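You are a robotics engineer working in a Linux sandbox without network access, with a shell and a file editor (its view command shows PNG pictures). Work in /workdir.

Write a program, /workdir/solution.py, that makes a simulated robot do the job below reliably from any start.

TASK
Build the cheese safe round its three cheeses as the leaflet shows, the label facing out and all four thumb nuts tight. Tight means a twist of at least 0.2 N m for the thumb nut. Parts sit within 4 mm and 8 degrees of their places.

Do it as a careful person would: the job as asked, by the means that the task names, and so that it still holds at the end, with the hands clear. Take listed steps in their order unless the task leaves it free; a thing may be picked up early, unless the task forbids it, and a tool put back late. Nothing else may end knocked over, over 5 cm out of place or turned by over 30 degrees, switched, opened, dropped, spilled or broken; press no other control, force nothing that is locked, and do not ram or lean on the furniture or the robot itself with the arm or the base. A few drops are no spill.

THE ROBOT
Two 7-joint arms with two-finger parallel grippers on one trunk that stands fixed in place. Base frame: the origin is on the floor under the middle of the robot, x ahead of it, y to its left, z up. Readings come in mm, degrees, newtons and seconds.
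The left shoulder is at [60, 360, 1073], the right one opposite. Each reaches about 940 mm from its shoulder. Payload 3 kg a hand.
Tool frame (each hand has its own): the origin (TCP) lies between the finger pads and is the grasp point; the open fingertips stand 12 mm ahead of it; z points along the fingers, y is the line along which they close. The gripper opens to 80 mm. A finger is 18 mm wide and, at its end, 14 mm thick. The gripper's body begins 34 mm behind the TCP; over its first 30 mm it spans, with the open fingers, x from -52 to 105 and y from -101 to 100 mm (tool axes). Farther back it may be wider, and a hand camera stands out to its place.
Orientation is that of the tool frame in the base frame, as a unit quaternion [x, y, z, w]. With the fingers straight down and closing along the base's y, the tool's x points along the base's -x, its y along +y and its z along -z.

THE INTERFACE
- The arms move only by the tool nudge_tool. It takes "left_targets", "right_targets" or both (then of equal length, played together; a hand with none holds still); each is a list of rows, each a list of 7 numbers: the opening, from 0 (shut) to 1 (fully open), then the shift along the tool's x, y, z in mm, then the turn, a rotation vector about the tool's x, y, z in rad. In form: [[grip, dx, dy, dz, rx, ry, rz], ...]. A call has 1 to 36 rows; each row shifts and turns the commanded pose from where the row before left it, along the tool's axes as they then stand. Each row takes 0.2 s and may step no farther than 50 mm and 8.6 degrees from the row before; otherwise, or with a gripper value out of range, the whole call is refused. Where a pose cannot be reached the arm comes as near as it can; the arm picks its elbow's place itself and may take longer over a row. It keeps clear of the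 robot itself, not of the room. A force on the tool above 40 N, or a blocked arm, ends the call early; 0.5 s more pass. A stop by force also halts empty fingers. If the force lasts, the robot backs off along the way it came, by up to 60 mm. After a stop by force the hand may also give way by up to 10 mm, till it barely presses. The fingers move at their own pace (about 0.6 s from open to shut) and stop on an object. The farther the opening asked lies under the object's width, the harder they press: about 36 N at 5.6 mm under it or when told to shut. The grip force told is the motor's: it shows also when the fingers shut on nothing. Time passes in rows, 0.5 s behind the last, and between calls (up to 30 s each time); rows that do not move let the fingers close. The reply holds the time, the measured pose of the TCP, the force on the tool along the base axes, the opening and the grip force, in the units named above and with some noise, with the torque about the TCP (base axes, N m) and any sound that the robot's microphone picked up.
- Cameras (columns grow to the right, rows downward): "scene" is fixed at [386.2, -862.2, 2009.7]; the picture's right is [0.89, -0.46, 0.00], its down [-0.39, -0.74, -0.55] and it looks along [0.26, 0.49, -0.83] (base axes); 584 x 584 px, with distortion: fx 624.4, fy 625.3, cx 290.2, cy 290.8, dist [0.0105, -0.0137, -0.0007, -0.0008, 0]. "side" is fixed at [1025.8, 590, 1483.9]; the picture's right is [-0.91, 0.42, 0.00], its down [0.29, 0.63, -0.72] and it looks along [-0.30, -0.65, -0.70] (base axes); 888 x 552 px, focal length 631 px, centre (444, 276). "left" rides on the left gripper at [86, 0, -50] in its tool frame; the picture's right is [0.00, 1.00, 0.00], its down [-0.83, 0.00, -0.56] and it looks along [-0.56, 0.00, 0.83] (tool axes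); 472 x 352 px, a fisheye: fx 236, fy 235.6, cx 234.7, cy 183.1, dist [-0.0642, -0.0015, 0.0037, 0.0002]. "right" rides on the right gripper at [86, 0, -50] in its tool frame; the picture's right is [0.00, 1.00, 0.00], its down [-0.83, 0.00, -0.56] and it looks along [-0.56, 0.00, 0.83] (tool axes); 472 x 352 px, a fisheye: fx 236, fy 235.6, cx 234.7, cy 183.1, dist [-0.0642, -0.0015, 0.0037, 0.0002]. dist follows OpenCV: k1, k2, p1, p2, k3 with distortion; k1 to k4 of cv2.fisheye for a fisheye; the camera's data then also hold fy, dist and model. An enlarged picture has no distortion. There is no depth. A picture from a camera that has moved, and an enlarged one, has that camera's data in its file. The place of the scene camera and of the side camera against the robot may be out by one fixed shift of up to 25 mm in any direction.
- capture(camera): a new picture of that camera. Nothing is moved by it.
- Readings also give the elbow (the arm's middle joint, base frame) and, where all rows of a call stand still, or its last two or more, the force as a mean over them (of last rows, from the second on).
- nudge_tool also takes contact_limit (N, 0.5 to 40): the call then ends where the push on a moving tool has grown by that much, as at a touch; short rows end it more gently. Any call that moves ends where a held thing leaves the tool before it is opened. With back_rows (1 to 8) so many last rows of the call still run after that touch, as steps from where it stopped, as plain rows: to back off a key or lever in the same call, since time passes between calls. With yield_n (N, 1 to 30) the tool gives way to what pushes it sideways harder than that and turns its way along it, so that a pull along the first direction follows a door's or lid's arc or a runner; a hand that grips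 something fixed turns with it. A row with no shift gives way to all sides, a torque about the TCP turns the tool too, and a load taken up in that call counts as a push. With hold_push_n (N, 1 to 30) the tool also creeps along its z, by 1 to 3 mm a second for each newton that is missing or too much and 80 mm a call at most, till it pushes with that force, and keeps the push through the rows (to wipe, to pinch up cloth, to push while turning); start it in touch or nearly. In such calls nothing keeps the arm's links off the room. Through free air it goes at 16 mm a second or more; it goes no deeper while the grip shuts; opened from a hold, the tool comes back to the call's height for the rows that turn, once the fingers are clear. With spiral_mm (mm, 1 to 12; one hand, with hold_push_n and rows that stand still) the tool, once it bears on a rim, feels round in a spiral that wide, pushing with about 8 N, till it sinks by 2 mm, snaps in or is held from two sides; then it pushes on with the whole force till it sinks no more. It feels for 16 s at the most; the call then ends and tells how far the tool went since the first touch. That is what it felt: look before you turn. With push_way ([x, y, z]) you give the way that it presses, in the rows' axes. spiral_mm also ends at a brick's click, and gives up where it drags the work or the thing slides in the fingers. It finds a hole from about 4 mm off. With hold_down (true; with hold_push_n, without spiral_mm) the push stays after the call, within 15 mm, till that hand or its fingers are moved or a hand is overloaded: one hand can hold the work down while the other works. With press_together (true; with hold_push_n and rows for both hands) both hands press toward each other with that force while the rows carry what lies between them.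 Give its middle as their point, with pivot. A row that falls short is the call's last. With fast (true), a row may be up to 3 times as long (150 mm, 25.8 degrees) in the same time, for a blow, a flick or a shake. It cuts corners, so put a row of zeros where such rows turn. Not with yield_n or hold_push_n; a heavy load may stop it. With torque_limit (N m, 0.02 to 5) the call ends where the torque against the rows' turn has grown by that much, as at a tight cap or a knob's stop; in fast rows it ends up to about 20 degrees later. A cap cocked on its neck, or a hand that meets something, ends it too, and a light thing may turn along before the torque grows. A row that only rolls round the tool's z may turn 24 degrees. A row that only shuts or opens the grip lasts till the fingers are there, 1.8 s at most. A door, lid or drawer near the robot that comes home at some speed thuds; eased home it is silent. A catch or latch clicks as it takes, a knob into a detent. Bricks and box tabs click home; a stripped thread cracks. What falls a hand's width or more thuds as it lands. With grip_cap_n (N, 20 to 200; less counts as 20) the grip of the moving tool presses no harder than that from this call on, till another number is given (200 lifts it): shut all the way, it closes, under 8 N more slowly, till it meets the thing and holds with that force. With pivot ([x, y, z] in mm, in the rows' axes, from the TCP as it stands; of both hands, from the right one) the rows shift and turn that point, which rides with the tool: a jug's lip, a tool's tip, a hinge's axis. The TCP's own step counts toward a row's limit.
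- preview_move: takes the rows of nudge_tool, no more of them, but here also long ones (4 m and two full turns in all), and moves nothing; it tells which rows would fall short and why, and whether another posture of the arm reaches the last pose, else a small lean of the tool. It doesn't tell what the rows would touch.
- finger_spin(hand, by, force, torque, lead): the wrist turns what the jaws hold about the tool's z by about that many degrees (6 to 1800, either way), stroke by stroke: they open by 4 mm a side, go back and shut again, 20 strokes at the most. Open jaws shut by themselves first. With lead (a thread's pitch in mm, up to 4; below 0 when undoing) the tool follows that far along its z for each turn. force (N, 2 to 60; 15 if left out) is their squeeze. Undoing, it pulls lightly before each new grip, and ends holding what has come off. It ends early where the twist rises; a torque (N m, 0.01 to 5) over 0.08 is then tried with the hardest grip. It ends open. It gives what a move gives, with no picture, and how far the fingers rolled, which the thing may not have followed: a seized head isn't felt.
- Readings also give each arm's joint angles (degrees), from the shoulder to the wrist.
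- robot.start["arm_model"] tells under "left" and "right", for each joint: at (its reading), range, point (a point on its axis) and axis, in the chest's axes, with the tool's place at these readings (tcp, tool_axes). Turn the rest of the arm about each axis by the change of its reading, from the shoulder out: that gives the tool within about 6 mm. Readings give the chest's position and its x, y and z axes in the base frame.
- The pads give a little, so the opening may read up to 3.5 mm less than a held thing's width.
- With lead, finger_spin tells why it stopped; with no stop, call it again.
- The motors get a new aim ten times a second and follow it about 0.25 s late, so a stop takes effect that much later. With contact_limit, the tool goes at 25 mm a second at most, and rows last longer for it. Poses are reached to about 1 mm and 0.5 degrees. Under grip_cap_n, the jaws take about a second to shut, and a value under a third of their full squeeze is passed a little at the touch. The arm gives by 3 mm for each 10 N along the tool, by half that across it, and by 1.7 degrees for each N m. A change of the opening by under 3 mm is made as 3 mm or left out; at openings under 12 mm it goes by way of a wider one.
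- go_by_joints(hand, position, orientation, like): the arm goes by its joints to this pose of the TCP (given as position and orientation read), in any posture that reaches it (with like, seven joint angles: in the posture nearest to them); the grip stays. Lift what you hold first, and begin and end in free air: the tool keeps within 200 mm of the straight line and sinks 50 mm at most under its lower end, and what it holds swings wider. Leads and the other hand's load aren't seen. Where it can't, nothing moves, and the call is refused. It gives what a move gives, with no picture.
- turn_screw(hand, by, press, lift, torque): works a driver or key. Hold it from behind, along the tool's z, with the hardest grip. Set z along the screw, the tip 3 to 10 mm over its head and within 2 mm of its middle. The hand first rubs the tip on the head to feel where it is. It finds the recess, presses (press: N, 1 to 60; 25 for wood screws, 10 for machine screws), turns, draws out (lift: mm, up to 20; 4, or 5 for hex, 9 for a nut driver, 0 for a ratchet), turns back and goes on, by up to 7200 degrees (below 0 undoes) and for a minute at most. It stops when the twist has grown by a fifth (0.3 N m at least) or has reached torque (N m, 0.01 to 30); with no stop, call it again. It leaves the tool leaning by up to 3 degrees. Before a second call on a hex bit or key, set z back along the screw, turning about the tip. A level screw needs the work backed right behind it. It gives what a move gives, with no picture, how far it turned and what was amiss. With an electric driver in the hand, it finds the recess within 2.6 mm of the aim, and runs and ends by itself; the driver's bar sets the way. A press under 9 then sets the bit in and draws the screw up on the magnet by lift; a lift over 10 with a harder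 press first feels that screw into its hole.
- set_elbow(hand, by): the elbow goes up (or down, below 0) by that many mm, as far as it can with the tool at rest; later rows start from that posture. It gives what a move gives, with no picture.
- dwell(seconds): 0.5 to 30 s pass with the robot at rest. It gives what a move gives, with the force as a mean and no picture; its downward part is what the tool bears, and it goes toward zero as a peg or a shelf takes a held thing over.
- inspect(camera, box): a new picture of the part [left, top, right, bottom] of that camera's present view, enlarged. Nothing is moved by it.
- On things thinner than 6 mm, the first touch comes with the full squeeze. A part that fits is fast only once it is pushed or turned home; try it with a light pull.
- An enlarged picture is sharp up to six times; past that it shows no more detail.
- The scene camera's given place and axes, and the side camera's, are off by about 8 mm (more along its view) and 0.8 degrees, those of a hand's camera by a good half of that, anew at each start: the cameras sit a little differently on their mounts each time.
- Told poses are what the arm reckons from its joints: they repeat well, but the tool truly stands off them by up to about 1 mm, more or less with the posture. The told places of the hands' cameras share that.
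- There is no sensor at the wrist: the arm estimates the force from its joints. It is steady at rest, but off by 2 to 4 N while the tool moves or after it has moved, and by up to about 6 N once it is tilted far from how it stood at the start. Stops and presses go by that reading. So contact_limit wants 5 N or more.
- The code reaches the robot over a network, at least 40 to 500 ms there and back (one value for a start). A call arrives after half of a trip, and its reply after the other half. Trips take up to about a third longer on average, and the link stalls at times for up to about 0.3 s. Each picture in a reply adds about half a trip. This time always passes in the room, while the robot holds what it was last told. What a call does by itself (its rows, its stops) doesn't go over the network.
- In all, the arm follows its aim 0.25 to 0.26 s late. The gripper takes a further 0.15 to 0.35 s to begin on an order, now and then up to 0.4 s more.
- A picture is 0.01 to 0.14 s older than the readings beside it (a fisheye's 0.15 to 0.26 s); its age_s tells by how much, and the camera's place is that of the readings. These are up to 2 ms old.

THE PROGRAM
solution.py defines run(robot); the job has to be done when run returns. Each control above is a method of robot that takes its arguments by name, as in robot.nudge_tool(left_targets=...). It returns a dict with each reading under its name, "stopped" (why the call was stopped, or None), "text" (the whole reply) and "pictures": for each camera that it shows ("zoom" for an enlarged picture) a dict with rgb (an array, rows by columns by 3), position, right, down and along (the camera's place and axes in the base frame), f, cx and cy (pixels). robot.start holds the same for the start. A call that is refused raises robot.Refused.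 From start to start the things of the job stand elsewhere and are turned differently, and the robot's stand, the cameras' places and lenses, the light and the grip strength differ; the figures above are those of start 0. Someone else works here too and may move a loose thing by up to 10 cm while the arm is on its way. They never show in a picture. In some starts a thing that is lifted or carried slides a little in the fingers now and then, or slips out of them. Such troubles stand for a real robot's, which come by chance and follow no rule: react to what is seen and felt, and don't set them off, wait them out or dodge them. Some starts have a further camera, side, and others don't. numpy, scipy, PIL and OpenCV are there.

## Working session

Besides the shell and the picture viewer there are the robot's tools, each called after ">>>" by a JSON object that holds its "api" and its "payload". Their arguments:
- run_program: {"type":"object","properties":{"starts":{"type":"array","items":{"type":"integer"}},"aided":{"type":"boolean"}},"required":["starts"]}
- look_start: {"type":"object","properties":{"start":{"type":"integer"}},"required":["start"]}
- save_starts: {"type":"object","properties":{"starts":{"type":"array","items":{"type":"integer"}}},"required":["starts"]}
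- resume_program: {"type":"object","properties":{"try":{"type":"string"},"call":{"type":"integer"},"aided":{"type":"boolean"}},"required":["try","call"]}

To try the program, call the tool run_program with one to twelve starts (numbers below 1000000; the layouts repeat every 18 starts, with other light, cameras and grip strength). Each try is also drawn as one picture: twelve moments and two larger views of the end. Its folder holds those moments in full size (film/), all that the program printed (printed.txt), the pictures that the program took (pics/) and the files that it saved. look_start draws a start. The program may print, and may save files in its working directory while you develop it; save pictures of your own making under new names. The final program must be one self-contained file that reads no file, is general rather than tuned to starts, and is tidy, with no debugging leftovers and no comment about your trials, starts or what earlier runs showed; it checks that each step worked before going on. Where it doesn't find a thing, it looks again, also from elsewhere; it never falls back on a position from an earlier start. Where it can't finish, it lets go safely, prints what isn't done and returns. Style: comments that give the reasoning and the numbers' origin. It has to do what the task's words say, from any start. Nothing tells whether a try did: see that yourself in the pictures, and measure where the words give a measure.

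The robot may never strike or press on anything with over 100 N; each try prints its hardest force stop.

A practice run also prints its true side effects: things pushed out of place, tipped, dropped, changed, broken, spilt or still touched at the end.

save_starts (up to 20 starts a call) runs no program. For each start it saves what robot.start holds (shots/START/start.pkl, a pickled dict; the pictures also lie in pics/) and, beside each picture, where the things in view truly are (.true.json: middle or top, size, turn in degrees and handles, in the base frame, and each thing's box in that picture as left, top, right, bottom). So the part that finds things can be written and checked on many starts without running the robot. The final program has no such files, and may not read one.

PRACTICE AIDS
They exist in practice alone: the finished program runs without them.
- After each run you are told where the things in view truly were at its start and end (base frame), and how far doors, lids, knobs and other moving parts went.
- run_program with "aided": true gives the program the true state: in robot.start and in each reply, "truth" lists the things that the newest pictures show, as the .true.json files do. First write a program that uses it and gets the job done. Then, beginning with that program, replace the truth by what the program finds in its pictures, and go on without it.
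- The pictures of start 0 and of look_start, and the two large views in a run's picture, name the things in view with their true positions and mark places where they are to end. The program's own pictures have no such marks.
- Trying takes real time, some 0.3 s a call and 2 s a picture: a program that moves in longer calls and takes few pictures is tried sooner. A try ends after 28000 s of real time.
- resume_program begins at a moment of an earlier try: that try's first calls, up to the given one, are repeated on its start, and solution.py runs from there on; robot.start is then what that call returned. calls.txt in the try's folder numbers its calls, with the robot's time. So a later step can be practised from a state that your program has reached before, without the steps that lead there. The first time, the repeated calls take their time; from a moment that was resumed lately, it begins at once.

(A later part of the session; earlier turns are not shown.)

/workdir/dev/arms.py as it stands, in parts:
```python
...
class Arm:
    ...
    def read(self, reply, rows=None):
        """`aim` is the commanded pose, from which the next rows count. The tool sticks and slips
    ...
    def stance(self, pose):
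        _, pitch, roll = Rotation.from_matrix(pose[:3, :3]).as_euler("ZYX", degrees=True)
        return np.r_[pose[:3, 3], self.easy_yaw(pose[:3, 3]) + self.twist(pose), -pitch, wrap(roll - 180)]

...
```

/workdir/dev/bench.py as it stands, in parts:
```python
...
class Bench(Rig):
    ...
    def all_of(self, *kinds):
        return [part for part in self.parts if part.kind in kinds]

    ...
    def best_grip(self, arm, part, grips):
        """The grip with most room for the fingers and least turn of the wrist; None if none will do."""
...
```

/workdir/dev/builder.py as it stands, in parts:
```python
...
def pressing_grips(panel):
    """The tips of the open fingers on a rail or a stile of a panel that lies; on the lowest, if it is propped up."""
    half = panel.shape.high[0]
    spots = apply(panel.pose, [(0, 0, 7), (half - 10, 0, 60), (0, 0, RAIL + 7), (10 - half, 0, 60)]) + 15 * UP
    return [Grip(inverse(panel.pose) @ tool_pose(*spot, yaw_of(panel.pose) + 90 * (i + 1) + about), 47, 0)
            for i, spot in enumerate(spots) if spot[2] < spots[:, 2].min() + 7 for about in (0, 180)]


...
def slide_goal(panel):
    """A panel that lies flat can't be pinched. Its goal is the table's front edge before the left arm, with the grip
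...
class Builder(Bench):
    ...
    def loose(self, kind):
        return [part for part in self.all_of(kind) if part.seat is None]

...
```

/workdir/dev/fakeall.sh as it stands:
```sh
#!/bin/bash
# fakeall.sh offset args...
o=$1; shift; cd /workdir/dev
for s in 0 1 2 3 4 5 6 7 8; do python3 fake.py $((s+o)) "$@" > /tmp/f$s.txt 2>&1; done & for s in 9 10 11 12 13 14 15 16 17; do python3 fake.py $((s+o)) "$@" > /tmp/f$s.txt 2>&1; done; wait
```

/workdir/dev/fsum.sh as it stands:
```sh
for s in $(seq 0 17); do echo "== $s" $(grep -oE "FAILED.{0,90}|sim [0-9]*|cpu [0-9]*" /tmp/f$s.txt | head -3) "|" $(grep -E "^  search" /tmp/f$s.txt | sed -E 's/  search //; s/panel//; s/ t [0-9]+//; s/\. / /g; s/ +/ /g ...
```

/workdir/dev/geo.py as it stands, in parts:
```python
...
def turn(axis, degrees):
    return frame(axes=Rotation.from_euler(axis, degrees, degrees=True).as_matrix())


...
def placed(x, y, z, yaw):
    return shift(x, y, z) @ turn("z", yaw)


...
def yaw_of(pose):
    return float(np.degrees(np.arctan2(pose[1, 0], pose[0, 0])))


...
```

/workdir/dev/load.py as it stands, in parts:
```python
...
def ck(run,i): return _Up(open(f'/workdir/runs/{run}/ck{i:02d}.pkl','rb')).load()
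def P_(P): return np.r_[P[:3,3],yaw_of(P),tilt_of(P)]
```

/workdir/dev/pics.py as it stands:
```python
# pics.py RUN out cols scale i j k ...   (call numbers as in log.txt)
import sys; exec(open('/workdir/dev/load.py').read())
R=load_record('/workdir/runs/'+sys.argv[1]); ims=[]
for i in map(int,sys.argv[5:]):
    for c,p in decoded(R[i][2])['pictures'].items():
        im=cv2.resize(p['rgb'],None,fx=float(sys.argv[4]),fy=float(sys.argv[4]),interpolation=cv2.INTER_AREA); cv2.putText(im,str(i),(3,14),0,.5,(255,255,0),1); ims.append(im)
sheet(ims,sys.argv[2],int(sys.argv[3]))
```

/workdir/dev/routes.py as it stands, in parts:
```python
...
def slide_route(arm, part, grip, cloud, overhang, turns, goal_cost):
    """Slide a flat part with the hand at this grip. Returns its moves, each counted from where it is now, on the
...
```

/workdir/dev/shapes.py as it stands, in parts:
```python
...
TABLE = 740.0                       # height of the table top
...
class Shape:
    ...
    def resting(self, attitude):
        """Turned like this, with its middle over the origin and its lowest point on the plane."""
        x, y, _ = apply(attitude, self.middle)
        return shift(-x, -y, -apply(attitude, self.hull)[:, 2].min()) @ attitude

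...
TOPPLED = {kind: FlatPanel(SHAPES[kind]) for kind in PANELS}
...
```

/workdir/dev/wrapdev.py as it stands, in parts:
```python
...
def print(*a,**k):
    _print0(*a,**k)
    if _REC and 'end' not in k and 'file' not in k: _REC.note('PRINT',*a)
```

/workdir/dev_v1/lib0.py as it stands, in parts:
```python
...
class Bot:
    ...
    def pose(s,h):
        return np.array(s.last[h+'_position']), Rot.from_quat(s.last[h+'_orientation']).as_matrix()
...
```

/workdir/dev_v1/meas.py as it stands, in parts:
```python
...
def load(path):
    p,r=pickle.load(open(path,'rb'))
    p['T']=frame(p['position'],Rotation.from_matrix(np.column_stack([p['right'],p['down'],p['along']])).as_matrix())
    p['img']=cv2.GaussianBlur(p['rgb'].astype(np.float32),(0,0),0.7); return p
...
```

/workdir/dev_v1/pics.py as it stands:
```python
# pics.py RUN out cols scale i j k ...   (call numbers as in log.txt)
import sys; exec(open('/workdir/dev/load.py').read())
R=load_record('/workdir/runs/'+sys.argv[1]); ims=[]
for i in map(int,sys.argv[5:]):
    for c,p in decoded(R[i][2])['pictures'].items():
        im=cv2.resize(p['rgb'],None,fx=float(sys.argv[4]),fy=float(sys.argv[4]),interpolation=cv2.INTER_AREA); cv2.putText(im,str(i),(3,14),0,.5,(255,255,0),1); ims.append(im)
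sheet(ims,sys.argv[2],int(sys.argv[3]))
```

```bash
cd /workdir; cat dev/devtools.py dev/load.py dev/f2.py dev/ik.py dev/rec.py; cat fakeall.sh fsum.sh
```

```text
import pickle, json, glob, time
np.set_printoptions(suppress=True,precision=2,linewidth=160)
def load_view(path,cams):
    p,r=pickle.load(open(path,'rb'))
    h='left' if np.linalg.norm(p['position']-r['left_position'])<110 else 'right'
    return View(p,cams[h],frame(r[h+'_position'],Rotation.from_quat(r[h+'_orientation']).as_matrix()),r[h+'_gripper_width'])
KIND={'cheese safe base':'base','grooved post':'post','slatted rack':'rack','long gauze panel':'long panel','short gauze panel':'short panel','labelled gauze panel':'labelled panel','cheese safe roof':'roof','thumb nut':'nut'}
def truth_parts(s):
    T={}
    for f in glob.glob(f'/workdir/shots/{s}/pics/*.true.json'):
        for t in json.load(open(f))['things']: T[(t['name'],tuple(t['centre']))]=t
    out=[]
    for t in T.values():
        k=KIND.get(t['name'],t['name']); P=placed(*t['centre'][:2],t['foot_top_z'][0],t['yaw'])
        if k=='labelled panel': P=P@shift(y=5.5)
        out.append(Part(k,P))
    return out
def overlay(view,parts,others=(),scale=1):
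    im=cv2.resize(view.rgb.clip(0,255).astype('u1'),None,fx=scale,fy=scale,interpolation=cv2.INTER_CUBIC)
    for t in traces_of([view],parts,list(parts)+list(others),0.6):
        good=t.weight*(np.abs(t.linearise()[0])<np.maximum(.5*t.scale,.7))>.3
        for q,g in zip((t.pixels+.5)*scale-.5,good): cv2.circle(im,(int(q[0]*16),int(q[1]*16)),11,(0,255,255) if g else (255,0,255),-1,cv2.LINE_AA,4)
    return im
def sheet(ims,out,cols=4):
    h=max(i.shape[0] for i in ims);w=max(i.shape[1] for i in ims);cols=min(cols,len(ims))
    W=np.zeros((h*((len(ims)+cols-1)//cols),w*cols,3),'u1')
    for k,i in enumerate(ims): W[k//cols*h:k//cols*h+i.shape[0],k%cols*w:k%cols*w+i.shape[1]]=i
    cv2.imwrite(out,W[...,::-1])
def load_record(d):
    out=[]
    with open(d+'/record.pkl','rb') as f:
        while True:
            try: n,kw,r=pickle.load(f)
            except Exception: break
            out.append((n,kw,r))
    return out
def decoded(r):
    r=dict(r); r['pictures']={c:{**{k:v for k,v in p.items() if k!='png'},'rgb':cv2.imdecode(p['png'],1)} for c,p in r['pictures'].items()}
    return r
def views_of(d,cams,only=None,off=0):
    V={}; last=None
    for i,(n,kw,r) in enumerate(load_record(d)):
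        if isinstance(r,str): continue
        if 'left_position' in r: last=r
        if n in('capture','inspect') and (only is None or i+off in only):
            h=kw['camera']
            if h not in cams: continue
            p=list(decoded(r)['pictures'].values())[0]
            V[i+off]=View(p,cams[h],last[h+'_gripper_width'])
    return V
def errs(a,b): return to_step(inverse(a)@b)*[1,1,1,57.3,57.3,57.3]
# offline loader: exec all sources + devtools, and load checkpoints
import sys,pickle,io
D='/workdir/dev/'
for f in 'geo shapes vision finder arms routes bench builder devtools'.split(): exec(compile(open(D+f+'.py').read(),D+f+'.py','exec'))
class _Up(pickle.Unpickler):
    def persistent_load(s,i):
        return None if i=='robot' else TOPPLED[i[6:]] if i[:6]=='topld:' else SHAPES.get(i[6:],SHAPES['nut']) if i[:6]=='shape:' else globals()[i[6:]]
def ck(run,i): return _Up(open(f'/workdir/runs/{run}/ck{i:02d}.pkl','rb')).load()
def P_(P): return np.r_[P[:3,3],yaw_of(P),tilt_of(P)]
exec(open('/workdir/dev/load.py').read())
b=ck('016_start18',14); cams={a.name:a.camera for a in b.arms}
V=views_of('/workdir/runs/016_start18',cams,{652,654,656,651,653,655})
views=[V[j] for j in sorted(V)]; print(sorted(V))
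part=[p for p in b.parts if p.kind=='short panel' and p.seat is None][0]
part.pose=tool_pose(657.6,-301.2,939.9,184.7)@inverse(rail_grip(part,1).pose)
others=[p for p in b.parts if p is not part]
_m=make_out
def make_out(g,v,o):
    t=time.time(); p,s=_m(g,v,o); print('  mo',g.middle,g.has_fallen,'->',p.middle,P_(p.pose)[3:],'%.2f'%s,'%.1fs'%(time.time()-t)); return p,s
G=list(islice(likely_places(part,views,(part.middle[:2]-170,part.middle[:2]+170),others),3))
sheet([overlay(v,G[:1],others,1.5) for v in views],'/tmp/a.png',3)
part.pose,part.shape=G[0].pose,G[0].shape
t=time.time(); arm,grip,moves=b.plan_slide(part); print(arm.name,len(moves),P_(moves[-1]@part.pose),time.time()-t)
import numpy as np, pickle
from scipy.spatial.transform import Rotation as _R
class IK:
    def __init__(s,m,chest=(0,0,1073)):
        s.q0=np.radians(m['at']); s.rng=np.radians(m['range']); s.p=np.array(m['point'])+chest; s.a=np.array(m['axis'],float); s.a/=np.linalg.norm(s.a,axis=1)[:,None]
        s.T=np.eye(4); u,_,v=np.linalg.svd(np.array(m['tool_axes']).T); s.T[:3,:3]=u@v; s.T[:3,3]=np.array(m['tcp'])+chest
    def fk(s,q):
        M=np.eye(4); P=[];A=[]
        Rs=_R.from_rotvec(s.a*(q-s.q0)[:,None]).as_matrix()
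        for i in range(7):
            P.append(M[:3,:3]@s.p[i]+M[:3,3]); A.append(M[:3,:3]@s.a[i])
            E=np.eye(4); E[:3,:3]=Rs[i]; E[:3,3]=s.p[i]-Rs[i]@s.p[i]; M=M@E
        T=M@s.T; A=np.array(A); P=np.array(P)
        return T,np.vstack([np.cross(A,T[:3,3]-P).T/1000,A.T]),P
    def solve(s,q,G,w=np.ones(7),k=0,qn=None,damp=1e-4,it=30):
        for i in range(it):
            T,J,_=s.fk(q); e=np.r_[(G[:3,3]-T[:3,3])/1000,_R.from_matrix(G[:3,:3]@T[:3,:3].T).as_rotvec()]
            if np.abs(e).max()<2e-4 and i: break
            Jw=J*w; Ji=w[:,None]*Jw.T@np.linalg.inv(Jw@Jw.T+damp*np.eye(6)); d=Ji@e
            if k and i==0: d=d+(np.eye(7)-Ji@J)@(k*(qn-q))
            d*=min(1,.3/max(np.abs(d).max(),1e-9)); q=np.clip(q+d,*s.rng.T)
        return q,np.abs(e).max()


# ---------------------------------------------------------------- dev wrapper
import pickle as _pickle, time as _time, traceback as _traceback
class Recorder:
    def __init__(s, robot):
        s._r=robot; s.start=robot.start; s.Refused=robot.Refused; s.n=0; s.clock=robot.start.get('clock',0)
        s.f=open('record.pkl','wb'); s.log=open('log.txt','w'); s._dump('start',{},robot.start)
    def _dump(s,name,kw,r):
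        if isinstance(r,dict):
            r=dict(r); r['pictures']={c:{**{k:v for k,v in p.items() if k!='rgb'},'png':cv2.imencode('.png',p['rgb'])[1]} for c,p in r.get('pictures',{}).items()}
        _pickle.dump((name,kw,r),s.f); s.f.flush()
    def note(s,*a):
        print(f'[{s.n} {s.clock:.0f}]',*a,file=s.log); s.log.flush()
    def __getattr__(s,name):
        def call(**kw):
            try: r=getattr(s._r,name)(**kw)
            except s.Refused as e:
                s.n+=1; s._dump(name,kw,str(e)); s.note('REFUSED',name,e); raise
            s.n+=1; s.clock=r.get('clock',s.clock); s._dump(name,kw,r); s.last=r
            if r.get('stopped'): s.note('stopped',name,r['stopped'][:110])
            return r
        return callcat: fakeall.sh: No such file or directory
cat: fsum.sh: No such file or directory
```

```bash
cd /workdir; python3 - <<'E'
import json,glob,numpy as np,collections
R=collections.defaultdict(list)
for s in range(18):
    fs=glob.glob(f'shots/{s}/**/*scene*.true.json',recursive=True)
    d=json.load(open(fs[0]))
    for t in d['things']: R[t['name']].append(t['centre']+[t['yaw']])
for k,v in R.items():
    v=np.array(v); dr=np.hypot(v[:,0]-60,v[:,1]+360); dl=np.hypot(v[:,0]-60,v[:,1]-360)
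    print(k,len(v),'min',v.min(0),'max',v.max(0),'nearest-shoulder max',np.minimum(dr,dl).max().round(), 'right', dr.min().round(), dr.max().round())
E
dev/lg 017_start31 12 13 170 | grep -v "make_out wide" | head -60
```

```text
cheese safe base 18 min [ 798. -143.  823. -103.] max [844. -55. 823. -70.] nearest-shoulder max 829.0 right 776.0 829.0
grooved post 72 min [ 581.   42.  805. -177.] max [773. 374. 805. 180.] nearest-shoulder max 729.0 right 686.0 1023.0
slatted rack 18 min [ 616. -477.  754. -111.] max [ 695. -400.  754.  -75.] nearest-shoulder max 643.0 right 563.0 643.0
goat cheese 18 min [ 616. -212.  763.  -96.] max [ 655. -164.  763.  -85.] nearest-shoulder max 622.0 right 580.0 622.0
ashed cheese 18 min [ 611. -287.  772.  -96.] max [ 654. -239.  772.  -85.] nearest-shoulder max 603.0 right 557.0 603.0
washed cheese 18 min [ 610. -137.  766.  -96.] max [660. -90. 766. -85.] nearest-shoulder max 652.0 right 601.0 652.0
long gauze panel 18 min [768. 189. 810. -37.] max [889. 323. 810.  35.] nearest-shoulder max 830.0 right 896.0 1070.0
short gauze panel 36 min [787. 104. 810. -37.] max [894. 272. 810.  35.] nearest-shoulder max 864.0 right 870.0 1025.0
labelled gauze panel 18 min [774.  57. 810. -37.] max [918. 172. 810.  35.] nearest-shoulder max 902.0 right 842.0 982.0
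cheese safe roof 18 min [ 813. -446.  757. -104.] max [ 876. -362.  757.  -73.] nearest-shoulder max 818.0 right 755.0 818.0
thumb nut 36 min [ 585.  -51.  749. -124.] max [735. 132. 749. -58.] nearest-shoulder max 732.0 right 616.0 835.0
[223 417] ===== 12 long panel
[224 423] play r27 [ 630. -540. 1020. 179.89 0.46 -0.11] w38.9 g0.0 F[ 0.2 -0.5 -0.6] 
[226 426] play l2 [ 640.4 469.8 1019.7 179.77 0.11 -0.11] w79.9 g0.1 F[ 1.1 0.4 -0.5] 
[229 432] play l7 [685.2 306.8 893.2 187.53 -45.12 -0.1 ] w18.8 g0.1 F[ 1.6 -0.5 1.1] r2 [ 630. -540.2 1020.6 180. 0.11 0.11] w38.9 g0.1 F[-1.3 -1.4 -0.1] 
[230 432] fit long panel sup 0.79 d [ 2.68 -0.11 -0.04 0.04 -0.01 -0.1 ] at [794.62 322.35 748.1 7.73 0.04]
[231 433] play l1 [698.2 308.8 884.5 187.75 -45.15 0.12] w18.8 g0.1 F[ 2.3 -1.1 0.8] 
[232 436] play l8 [720. 312.4 861.8 187.75 -45.15 0.12] w18.8 g0.0 F[1.6 0.1 0.1] CL7 
[233 437] play l1 [720.1 312.3 861.8 188.14 -45.15 0.15] w6.3 g37.1 F[1.5 0.3 0.2] 
[234 439] play l8 [720.6 312.5 893.4 188.22 -45.05 0.06] w6.3 g36.8 F[ 2.5 0.9 -1. ] CL10 
[237 448] play l37 [778.8 -45.9 863.1 89.73 -45.33 -0.03] w6.3 g36.8 F[-0.8 -0.3 -1.9] 
[238 451] play r9 [ 752.9 -230.4 940.5 204.82 -0.34 0.07] w19.1 g0.0 F[ 0.1 -1. -0.9] 
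[240 454] play r10 [ 778.1 -165.7 910.2 269.6 0.41 -0.24] w19.1 g0.1 F[ 0.6 1. -0.1] 
[241 454] fit long panel sup 0.80 d [-3.1 2.06 -0.05 0.33 0.37 0.12] at [ 780.57 -118.36 749.58 -90.13 0.39]
[242 455] play r1 [ 779.4 -163.5 890.5 270. -0.16 0.49] w19.1 g0.1 F[-1.3 0.8 0.9] 
[243 457] play r7 [ 779.8 -163.9 863.6 270. -0.49 0.32] w19.1 g0.2 F[ 0.1 -1.3 0.4] CL7 
[244 459] play r1 [ 779.9 -164. 863.7 269.84 -0.49 0.32] w6.3 g37.1 F[ 1. -1.5 0.1] 
[245 460] play l1 [778.8 -45.8 863.8 89.98 -45.26 0.17] w19.5 g0.1 F[ 0.2 0.4 -1.9] 
[246 461] play l2 [778.4 -13.7 894.7 89.98 -45.26 0.17] w19.5 g0.0 F[-0.3 0.1 -1.7] 
[248 466] stopped nudge_tool stopped in row 21 (right hand): the held thing left the tool; the commanded pose is now the measured one
[248 466] play r25 [ 787.7 -494. 966.4 269.03 -0. 0.16] w0.0 g28.8 F[ 0.4 0. -1.2] l17 [ 640.6 469.7 1021. 179.89 -0.11 -0.23] w19.5 g0.0 F[ 1.2 -0.1 -0.5] 
[248 466] PRINT Starting the step again: stopped in row 21 (right hand): the held thing left the tool; the commanded pose is now the measured one.
[249 467] play l2 [ 640.4 469.7 1021.1 179.88 -0.23 -0.23] w19.5 g0.1 F[ 0.6 -0.1 -0.4] r2 [ 787.6 -493.7 966.9 269.03 -0. 0.16] w0.0 g28.4 F[-0.7 -0.3 -1.5] 
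[250 468] play r1 [ 787.6 -493.7 966.9 269.03 -0. 0.16] w19.1 g0.1 F[-0.6 -0.4 -1.4] 
[251 469] play r2 [ 787.6 -493.5 1012.1 269.03 -0. 0.16] w19.1 g0.1 F[ 0. -2.6 0.6] 
[252 472] play r8 [ 818.8 -481.6 1009.5 318.16 -0. 0. ] w79.9 g0.0 F[-1.4 0.1 -0.7] 
[254 475] play r14 [ 749.4 -479.3 1010. 217.7 -0.15 -0.07] w79.9 g0.1 F[-0.7 -0.7 0.3] 
[256 479] play r14 [ 764.3 -404.3 1009.9 118.15 -0.1 -0.06] w79.9 g0.1 F[ 0. -0.4 -1.2] 
[258 484] play r2 [ 769. -436.6 1011.5 115.42 -0.1 -0.06] w79.9 g0.0 F[0.5 0.6 0.4] 
[260 488] play r14 [ 750. -509.8 1011.7 215.64 0.36 0. ] w79.9 g0.0 F[-0.5 -0.2 0.2] 
[262 491] play r14 [ 814. -513.2 1011.7 315.69 -0.11 -0.04] w79.9 g0.1 F[-0.7 -1.3 0.5] 
[263 491] make_out close long panel sup 0.75 middle [ 790.41 -481.11 801.79] yaw 90 tilt 0 up [-0. -0. 1.]
[264 501] play r30 [ 790.2 -436.1 901.7 89.68 0.24 -0.24] w18.8 g0.0 F[ 0. -0.9 -0.3] 
[265 501] fit long panel sup 0.90 d [ 0.24 -0.53 0.09 -0. -0.08 0.09] at [ 790.05 -481.37 740.38 -90.2 0.08]
[266 502] play r1 [ 789.8 -435.9 881.4 89.84 -0.08 0.24] w18.8 g0.0 F[ 0.4 -1.5 1.1] 
[267 504] play r7 [ 790.6 -435.4 855. 89.84 -0.32 -0.16] w18.8 g0.1 F[0.4 0. 0.8] CL7 
[268 505] play r1 [ 790.5 -435.4 854.8 89.84 -0.24 -0.08] w6.3 g36.9 F[0.4 0.1 0.9] 
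[269 508] play r8 [ 790.4 -435.3 887.3 89.84 -0.24 -0.08] w6.3 g37.4 F[-0.4 -1.2 -0.7] CL10 
[270 515] play r31 [ 785.7 -501.8 1033.6 269.19 -0.33 0.32] w6.3 g37.0 F[ 0.4 -1.3 -0.5] 
[271 515] fit long panel right sup 0.96 d [-0. 0.17 -0. 0.11 0. -0.03] at [ -45.49 0.17 114.62 -0.25 -0.17 -179.98]
[271 515] endface foot 15.499999999999956 [-0. 0. 0.8 0. -0.07 -0. ] at [-0.81 -0.02 0.29 -0.11 0.09 0.03]
[272 515] fit base sup 0.74 d [ 1.56 -0.7 -0.19 0. -0.05 -0.43] at [ 671.45 -455.21 739.81 -91.45 0.05]
[273 515] fit post top sup 1.00 d [ 1.07 1.04 0. -0. -0. 0.2 ] at [ 738. -550.86 883.81 88.75 0. ]
[274 515] fit post top sup 0.87 d [-0.37 -0.6 0.09 -0.02 0. -0.08] at [ 744.23 -361.43 883.9 178.46 0.02]
[275 518] play r5 [ 739.4 -507.2 1005.8 268.13 -3.4 -0.06] w6.3 g37.4 F[ 0. -0.9 0. ] 
[276 520] play r7 [ 739.9 -507.6 997.5 268.13 -3.4 -0.06] w6.3 g36.9 F[ 0.2 -1.3 0.2] CL6 
[277 520] moved 0.00
[278 521] play r2 [ 738.9 -507.3 996.9 268.06 -2.35 0.2 ] w6.3 g37.0 F[ 0.1 -2. -0.1] CL6 
[279 523] play r5 [ 739.8 -504.1 992. 268.06 -0.65 0.31] w6.3 g36.4 F[-1. -1. 0.9] CL6 
[280 523] moved 0.00
[281 525] play r7 [ 739.8 -503.5 984.5 268.06 -0.16 0.16] w6.3 g37.1 F[ 0. -0.7 -1.6] CL6 
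[282 525] moved 0.00
[283 530] play r23 [ 739.4 -502. 878.7 268.06 -0.16 0.16] w6.3 g36.9 F[ 0.9 0.1 -0.6] CL7 
[284 532] play r5 [ 739.5 -501.9 874.6 268.06 -0.25 0.24] w6.3 g36.9 F[ 0. -0.6 1.2] CL6 
[285 533] play r1 [ 739.4 -502. 873.5 268.06 -0.25 0.24] w19.5 g0.1 F[ 1. 0. -0.6] 
[286 534] play r2 [ 739.9 -502.2 919.4 268.06 -0.25 0.24] w19.5 g0.0 F[ 0.6 -0.1 -0.1] 
[287 537] play r9 [ 742.2 -455.4 946. 329.26 -0.02 -0.36] w19.5 g0.1 F[ 0. -1.2 -1.1] 
[288 537] fit long panel sup 0.70 d [ 2.28 -0.63 0.65 0.02 -0.09 -0.32] at [ 742.11 -454.73 760.46 88.23 0.09]
```

```bash
cd /workdir; ls dev/*.sh; cat dev/fakeall.sh dev/fsum.sh; cat > /tmp/t30.py <<'E'
exec(open('/workdir/dev/load.py').read())
b=ck('017_start30',12)
for p in b.parts: print(p.kind,P_(p.pose),p.seat is not None)
panel=b.all_of('long panel')[0]; panel.shape=TOPPLED['long panel']
for yaw in (156,-24):
    panel.pose=placed(636,-5.8,TABLE,yaw)@panel.shape.resting(turn('x',90))
    goal_cost, cloud = slide_goal(panel), b.cloud([panel, *b.loose("nut")])
    print('now',goal_cost(partial(apply,panel.pose),yaw_of(panel.pose)))
    for arm, grip in product(b.arms, pressing_grips(panel)):
        g=b.best_grip(arm, panel, [grip])
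        moves=g and slide_route(arm, panel, grip, cloud, 75, np.arange(-180, 181, 10), goal_cost)
        print(arm.name,arm.stance(panel.pose@grip.pose),bool(g),moves and (len(moves),goal_cost(partial(apply,moves[-1]@panel.pose),yaw_of(moves[-1]@panel.pose))))
E
python3 /tmp/t30.py; python3 dev/pics.py 017_start30 /tmp/a.png 3 1 2045 2047 2049 2053 2055 2057
```

```text
dev/fakeall.sh
dev/fsum.sh
dev/mkx.sh
#!/bin/bash
# fakeall.sh offset args...
o=$1; shift; cd /workdir/dev
for s in 0 1 2 3 4 5 6 7 8; do python3 fake.py $((s+o)) "$@" > /tmp/f$s.txt 2>&1; done & for s in 9 10 11 12 13 14 15 16 17; do python3 fake.py $((s+o)) "$@" > /tmp/f$s.txt 2>&1; done; wait
for s in $(seq 0 17); do echo "== $s" $(grep -oE "FAILED.{0,90}|sim [0-9]*|cpu [0-9]*" /tmp/f$s.txt | head -3) "|" $(grep -E "^  search" /tmp/f$s.txt | sed -E 's/  search //; s/panel//; s/ t [0-9]+//; s/\. / /g; s/ +/ /g' | head -${1:-5} | tr '\n' ';'); grep -oE "!! .*|Starting.*" /tmp/f$s.txt | grep -v "None.*base\|left the tool\|right roof 25" | sed 's/Starting the step again//' | cut -c1-100| head -${2:-3}; done
base [ 690.92 -448.99  740.22  -93.59    0.  ] False
roof [ 679.56 -689.69  739.6  -179.95    0.08] False
rack [ 690.92 -448.99  754.22  -93.59    0.  ] True
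slate [ 617.3  -195.13  739.75   88.33    0.1 ] False
goat cheese [ 694.18 -397.09  765.02  -93.59    0.  ] True
ashed cheese [ 690.92 -448.99  765.02  -93.59    0.  ] True
washed cheese [ 687.67 -500.89  765.02  -93.59    0.  ] True
post [ 766.73 -358.56  754.22  176.41    0.  ] True
post [ 615.12 -539.42  754.22   -3.59    0.  ] True
post [ 626.36 -349.88  753.19  -93.41    0.49] True
post [ 754.84 -548.18  754.22   86.41    0.  ] True
nut [658.21  46.58 739.88   0.     0.01] False
nut [661.81   0.93 739.86   0.     0.  ] False
nut [614.   -10.01 739.98  -0.     0.  ] False
nut [619.77 129.63 739.87  -0.     0.  ] False
labelled panel [788.73  62.18 747.66   2.17   0.1 ] False
long panel [783.99 217.82 748.07   2.48   0.19] False
short panel [787.15 114.06 747.8    2.27   0.08] False
short panel [785.57 165.94 747.93   2.38   0.12] False
stand [788.73  62.19 739.66   2.17   0.1 ] False
stand [784.01 217.81 740.07   2.48   0.19] False
stand [787.16 114.06 739.8    2.27   0.08] False
stand [785.59 165.93 739.93   2.38   0.12] False
now 6972.5108219765825
left [613.83 -55.59 758.   246.    -0.    -0.  ] False None
left [613.83 -55.59 758.    66.    -0.     0.  ] False None
left [565.05  24.15 758.   -24.    -0.     0.  ] True None
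left [565.05  24.15 758.   156.    -0.     0.  ] True None
left [658.17  43.99 758.    66.    -0.     0.  ] False None
left [658.17  43.99 758.   246.    -0.     0.  ] False None
left [705.73 -38.49 758.   156.    -0.     0.  ] False None
left [705.73 -38.49 758.   -24.    -0.     0.  ] False None
right [613.83 -55.59 758.   246.    -0.    -0.  ] False None
right [613.83 -55.59 758.   426.    -0.     0.  ] False None
right [565.05  24.15 758.   336.    -0.     0.  ] True None
right [565.05  24.15 758.   156.    -0.     0.  ] True None
right [658.17  43.99 758.   426.    -0.     0.  ] False None
right [658.17  43.99 758.   246.    -0.     0.  ] False None
right [705.73 -38.49 758.   156.    -0.     0.  ] False None
right [705.73 -38.49 758.   336.    -0.     0.  ] False None
now 1081.6443984427378
left [658.17  43.99 758.    66.    -0.     0.  ] False None
left [658.17  43.99 758.   246.    -0.     0.  ] False None
left [706.95 -35.75 758.   156.    -0.     0.  ] False None
left [706.95 -35.75 758.   -24.    -0.     0.  ] False None
left [613.83 -55.59 758.   246.    -0.     0.  ] False None
left [613.83 -55.59 758.    66.    -0.     0.  ] False None
left [566.27  26.89 758.   -24.    -0.     0.  ] True None
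left [566.27  26.89 758.   156.    -0.     0.  ] True None
right [658.17  43.99 758.   426.    -0.     0.  ] False None
right [658.17  43.99 758.   246.    -0.     0.  ] False None
right [706.95 -35.75 758.   156.    -0.     0.  ] False None
right [706.95 -35.75 758.   336.    -0.     0.  ] False None
right [613.83 -55.59 758.   246.    -0.     0.  ] False None
right [613.83 -55.59 758.   426.    -0.     0.  ] False None
right [566.27  26.89 758.   336.    -0.     0.  ] True None
right [566.27  26.89 758.   156.    -0.     0.  ] True None
```

View /tmp/a.png

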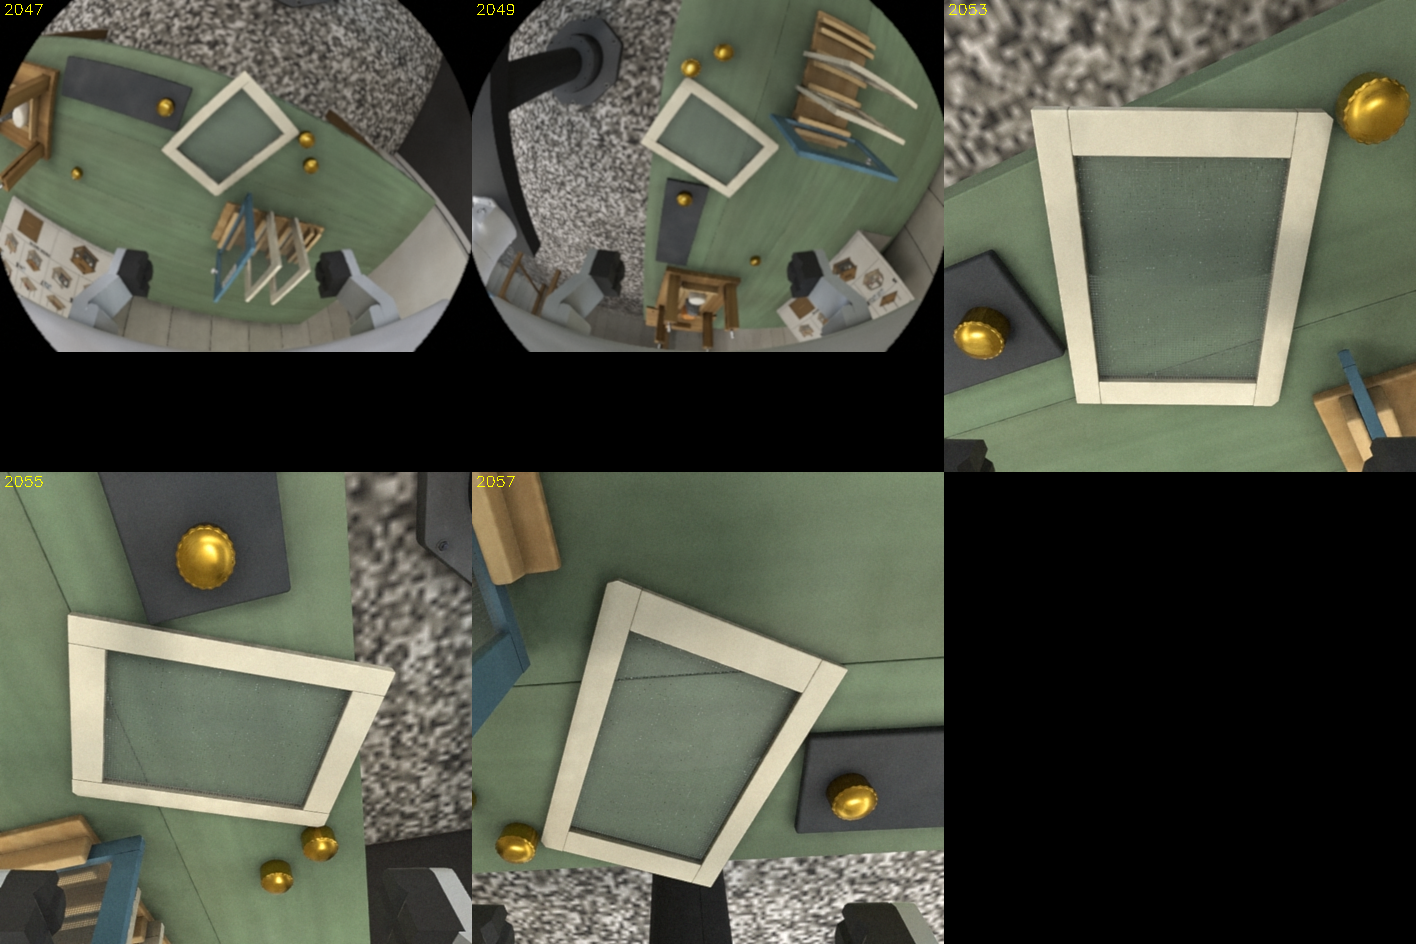

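```bash
cd /workdir; grep -n "=====" runs/017_start37/log.txt | tail -4; awk '/INJECT nut/{p=1} p' runs/017_start37/log.txt | grep '^\[' | grep -v "make_out wide" | sed 's/{.contact_limit.: \([0-9]*\).0}/CL\1/; s/ M\[[^]]*\]//g; s/  */ /g' | cut -c1-170 | head -60; cat /tmp/j.py
```

```text
206:[200 390] ===== 11 post 4
238:[231 449] ===== 16 roof
258:[251 489] ===== 17 nut 1
298:[293 567] ===== 18 nut 2
[257 499] INJECT nut right 12 38
[258 503] play r15 [ 725.7 -187.4 862.9 255.14 -0.07 -0.09] w39.9 g0.0 F[ 1.2 -0.2 -0.9] 
[259 505] play r1 [ 725.8 -187.1 862.8 255.14 0.02 -0.16] w0.0 g20.2 F[ 0.7 -0.4 -1. ] 
[259 505] PRINT Starting the step again: the held thing left the tool (injected).
[260 506] play l2 [ 640.7 470.6 1019.9 179.89 -0.11 0.11] w39.0 g0.2 F[-1.9 1.2 -1.6] r2 [ 725.8 -187.1 862.8 255.14 0.02 -0.16] w0.0 g20.2 F[ 0.7 -0.4 -1. ] 
[261 508] play r1 [ 725.8 -187.1 862.8 255.14 0.02 -0.16] w38.1 g0.0 F[ 0.8 -0.4 -1. ] 
[262 509] play r2 [ 725.8 -187.4 908.3 255.05 0.02 -0.16] w38.1 g0.0 F[ 1.1 -0.8 -0.3] 
[263 512] play r12 [ 772.1 -204.7 1010.5 339.61 0.23 0.04] w80.1 g0.0 F[ 0.6 -0.2 0.3] 
[265 516] play r14 [ 700.7 -230.2 1010.2 239.49 0.01 0.26] w80.1 g0.0 F[ 2. -0.9 -1.5] 
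[267 520] play r14 [ 688.2 -153.5 1010.5 139.4 0.03 0.25] w80.1 g0.0 F[ 2. 0.4 -1.5] 
[269 524] play r4 [ 676.7 -146.5 895.3 140.48 0.07 0.15] w80.1 g0.1 F[ 1. -0.7 -1.8] 
[271 528] play r14 [ 691.1 -222.9 894.8 240.41 -0.2 0.12] w80.1 g0.2 F[ 1.4 0.1 -0.7] 
[273 532] play r14 [ 763. -195.6 894.9 340.42 0.02 -0.11] w80.1 g0.1 F[ 2.5 -2.5 -2.3] 
[274 532] make_out close nut sup 0.96 middle [ 715.75 -178.94 749. ] yaw -3 tilt 0 up [ 0. -0. 1.]
[275 536] play r4 [ 715.2 -178.9 800.9 345.05 0.03 -0.23] w38.1 g0.2 F[ 1.8 -2.9 -1.7] 
[276 536] fit nut sup 0.95 d [ 0.16 -0.41 0.1 -0. -0. -0. ] at [ 715.31 -178.99 740.11 -104.96 0. ]
[277 538] play r1 [ 715.4 -178.8 774.9 345.05 -0.27 0.31] w38.1 g0.0 F[ 0.3 -0.8 -0.3] 
[278 539] play r5 [ 715.1 -178.3 755.3 344.94 0.02 -0.11] w38.1 g0.1 F[ 1.1 -0.8 -0.4] CL7 
[279 541] play r1 [ 715.1 -178.3 755.4 344.94 0.02 -0.11] w24.0 g26.3 F[ 1.4 -0.6 -0.4] 
[280 542] play r1 [ 714.5 -178.4 769.5 344.94 0.02 -0.11] w24.0 g25.5 F[ 1.8 -0.7 -2. ] 
[281 548] play r28 [ 753.3 -534.1 942.1 260.76 -0.01 0.16] w24.0 g25.5 F[-0.2 0. -2.7] 
[282 548] hold nut sup 0.98 d(tool) [ 0. 0. -0.71 -0. -0. 0. ] at [ 0.38 0. 14.59 -0. -0.02 0. ]
[283 548] fit roof sup 0.90 d [ 0.05 0.85 -0.21 -0.07 0.1 0.12] at [ 688.78 -436.02 883.79 -92.31 0.12]
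[284 551] play r2 [ 754.9 -533.8 942.1 260.76 -0.01 0.16] w24.0 g26.4 F[ 1.1 0.1 -1.8] 
[286 555] play r13 [ 754.6 -533.5 942.1 350.94 -0.11 -0.01] w24.0 g26.2 F[ 1.6 0.9 -1.1] 
[287 555] fit rod end sup 1.00 d [ 0.33 -1.11 -0. -0. 0. 0. ] at [ 753.61 -533.8 905.79 -92.31 0. ]
[288 556] play r2 [ 753.4 -534. 923.3 351.28 -0. 0. ] w24.0 g25.7 F[ 0.5 -0.7 -0.6] 
[289 559] play r10 [ 753.3 -533.9 915.3 351.17 -0.11 -0.01] w24.0 g25.8 F[-2.8 -0.6 1.4] CL6 
[290 560] play r1 [ 753.3 -533.9 915.3 351.28 -0. 0. ] w24.0 g26.2 F[ 1.1 -0.4 -0.8] {'grip_cap_n': 32} 
[291 564] play r15 [ 753.3 -534.3 914.4 70.88 0.09 -0.07] w23.7 g26.0 F[ 2.8 -3.5 1.2] 
[292 566] play r1 [ 753.3 -533.9 912.5 71.04 0.09 -0.07] w37.8 g0.0 F[ 0.7 -0.6 -0.7] 
[293 567] play r2 [ 753.2 -533.9 958.7 71.04 0.16 0.03] w37.8 g0.0 F[ 1.1 0.1 -0.7] 
[293 567] ===== 18 nut 2
[294 574] play r32 [643.9 -1.5 800.1 284.79 0.14 -0.18] w37.8 g0.2 F[ 0.5 -0.3 -0.4] 
[295 574] fit nut sup 0.94 d [1.82 1.08 0.04 0. 0. 0. ] at [646.93 -0.35 740.01 -0. 0. ]
[296 576] play r1 [647.1 0. 775.5 285.27 0.07 -0.09] w37.8 g0.0 F[ 0.3 -0.2 -1.8] 
[297 578] play r6 [646.9 -0.5 754.2 285.21 0.14 -0.18] w37.8 g0.0 F[ 0.8 -0.8 -0.8] CL7 
[298 580] play r1 [647. -0.5 754.2 284.7 0.07 -0.09] w24.3 g25.7 F[ 1. 0.2 -1.3] 
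[299 580] play r1 [647. -0.3 769.3 284.79 0.14 -0.18] w24.3 g26.1 F[ 1.1 -0.6 -2.2] 
[299 580] INJECT nut right 17 25
[300 585] play r20 [ 747.1 -290.9 920.9 276.16 -0.4 0.1 ] w40.2 g0.2 F[ 0.3 -1.8 1.1] thud
[301 587] play r1 [ 747.4 -291. 921. 276.65 -0.4 0.1 ] w0.0 g20.0 F[ 0.8 -1.2 -0.2] 
[301 587] PRINT Starting the step again: the held thing left the tool (injected).
[302 588] play l2 [ 640.7 470.6 1019.8 179.89 -0.11 0.11] w39.0 g0.0 F[-1.5 -0.4 -1.6] r2 [ 747.4 -291. 921. 276.65 -0.4 0.1 ] w0.0 g19.6 F[ 0.9 -1.4 -0.4] 
[303 589] play r1 [ 747.4 -290.9 921. 276.65 -0.4 0.1 ] w38.1 g0.1 F[ 0.8 -1.3 -0.3] 
[304 590] play r2 [ 747.6 -290.6 966.6 276.65 -0.4 0.1 ] w38.1 g0.1 F[-0.4 -0.4 -1.1] 
[305 593] play r8 [ 790.6 -315.4 1009.8 330.71 0.08 0.14] w79.8 g0.0 F[ 0.4 1.4 -0.4] 
[307 597] play r14 [ 716.1 -329.3 1010.2 230.57 0.05 0.1 ] w79.8 g0.0 F[ 1.6 -1.8 -0.9] 
[309 601] play r14 [ 714.7 -252.5 1009.4 130.71 -0. 0. ] w79.8 g0.1 F[ 1. 0.4 -0.9] 
[311 605] play r4 [ 712. -187.7 894.4 136.31 0.23 0.34] w79.8 g0.0 F[ 0.6 -0.9 -1.7] 
[313 609] play r16 [ 720.2 -265.1 955.5 236.31 0.05 0.1 ] w79.8 g0.1 F[ 0.8 -0.3 -0.8] 
[315 613] play r14 [ 794.1 -243.1 956.3 336.35 0.14 -0.09] w79.8 g0.0 F[ 1.2 -0.8 -1.2] 
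[316 613] make_out close nut sup 0.86 middle [ 748.33 -223.43 753.04] yaw -12 tilt 93 up [-0.06 1. -0.06]
[317 620] play r15 [ 751.6 -208.8 808.9 257.5 11.49 0.2 ] w38.1 g0.1 F[ 1.7 -1.5 -2.1] 
[318 620] fit nut sup 0.90 d [-0.03 0.24 0.11 0.77 -0.22 0.05] at [ 750.46 -214.82 753.66 -1.16 93.46]
[319 621] play r1 [ 751.4 -213.7 790.9 256.62 11.68 -0.02] w38.1 g0.0 F[ 0.5 0.9 -2.1] 
[320 624] play r8 [ 749.5 -219.1 760.1 256.53 11.69 -0.01] w38.1 g0.1 F[ 1. -1.5 0.8] CL7 
[321 625] play r1 [ 749.6 -219.1 760.1 256.53 11.69 -0.01] w23.7 g26.1 F[ 1.1 -1.3 0.7] 
[322 626] play r1 [ 749.1 -219.2 774.6 256.53 11.69 -0.01] w23.7 g25.7 F[ 0.5 -0.2 -2.9] 
[325 629] play r6 [ 753.6 -205.9 779.3 224.61 14.96 -0.18] w23.7 g25.8 F[ 1.8 -1. -0.9] 
exec(open('/workdir/dev/load.py').read())
def records(d):
    with open(d+'/record.pkl','rb') as f:
        while True:
            try: yield pickle.load(f)
            except EOFError: return
run,h,a,b=sys.argv[1],sys.argv[2],int(sys.argv[3]),int(sys.argv[4])
for i,(n,kw,r) in enumerate(records('/workdir/runs/'+run)):
    if a<=i<=b and not isinstance(r,str) and h+'_position' in r and (h+'_targets' in kw or n!='nudge_tool') and n not in('inspect','capture'):
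        print(i,n,len(kw.get(h+'_targets',[])),np.round(r[h+'_position']),np.round(r[h+'_joint angles']),np.round(r[h+'_elbow']),r[h+'_contact_force'],[ (k,r[k]) for k in r if 'reach' in k])
    if i==0 and a==0: print([(j['range']) for j in r['arm_model'][h]['joints']] if 'joints' in r['arm_model'][h] else r['arm_model'][h])
```

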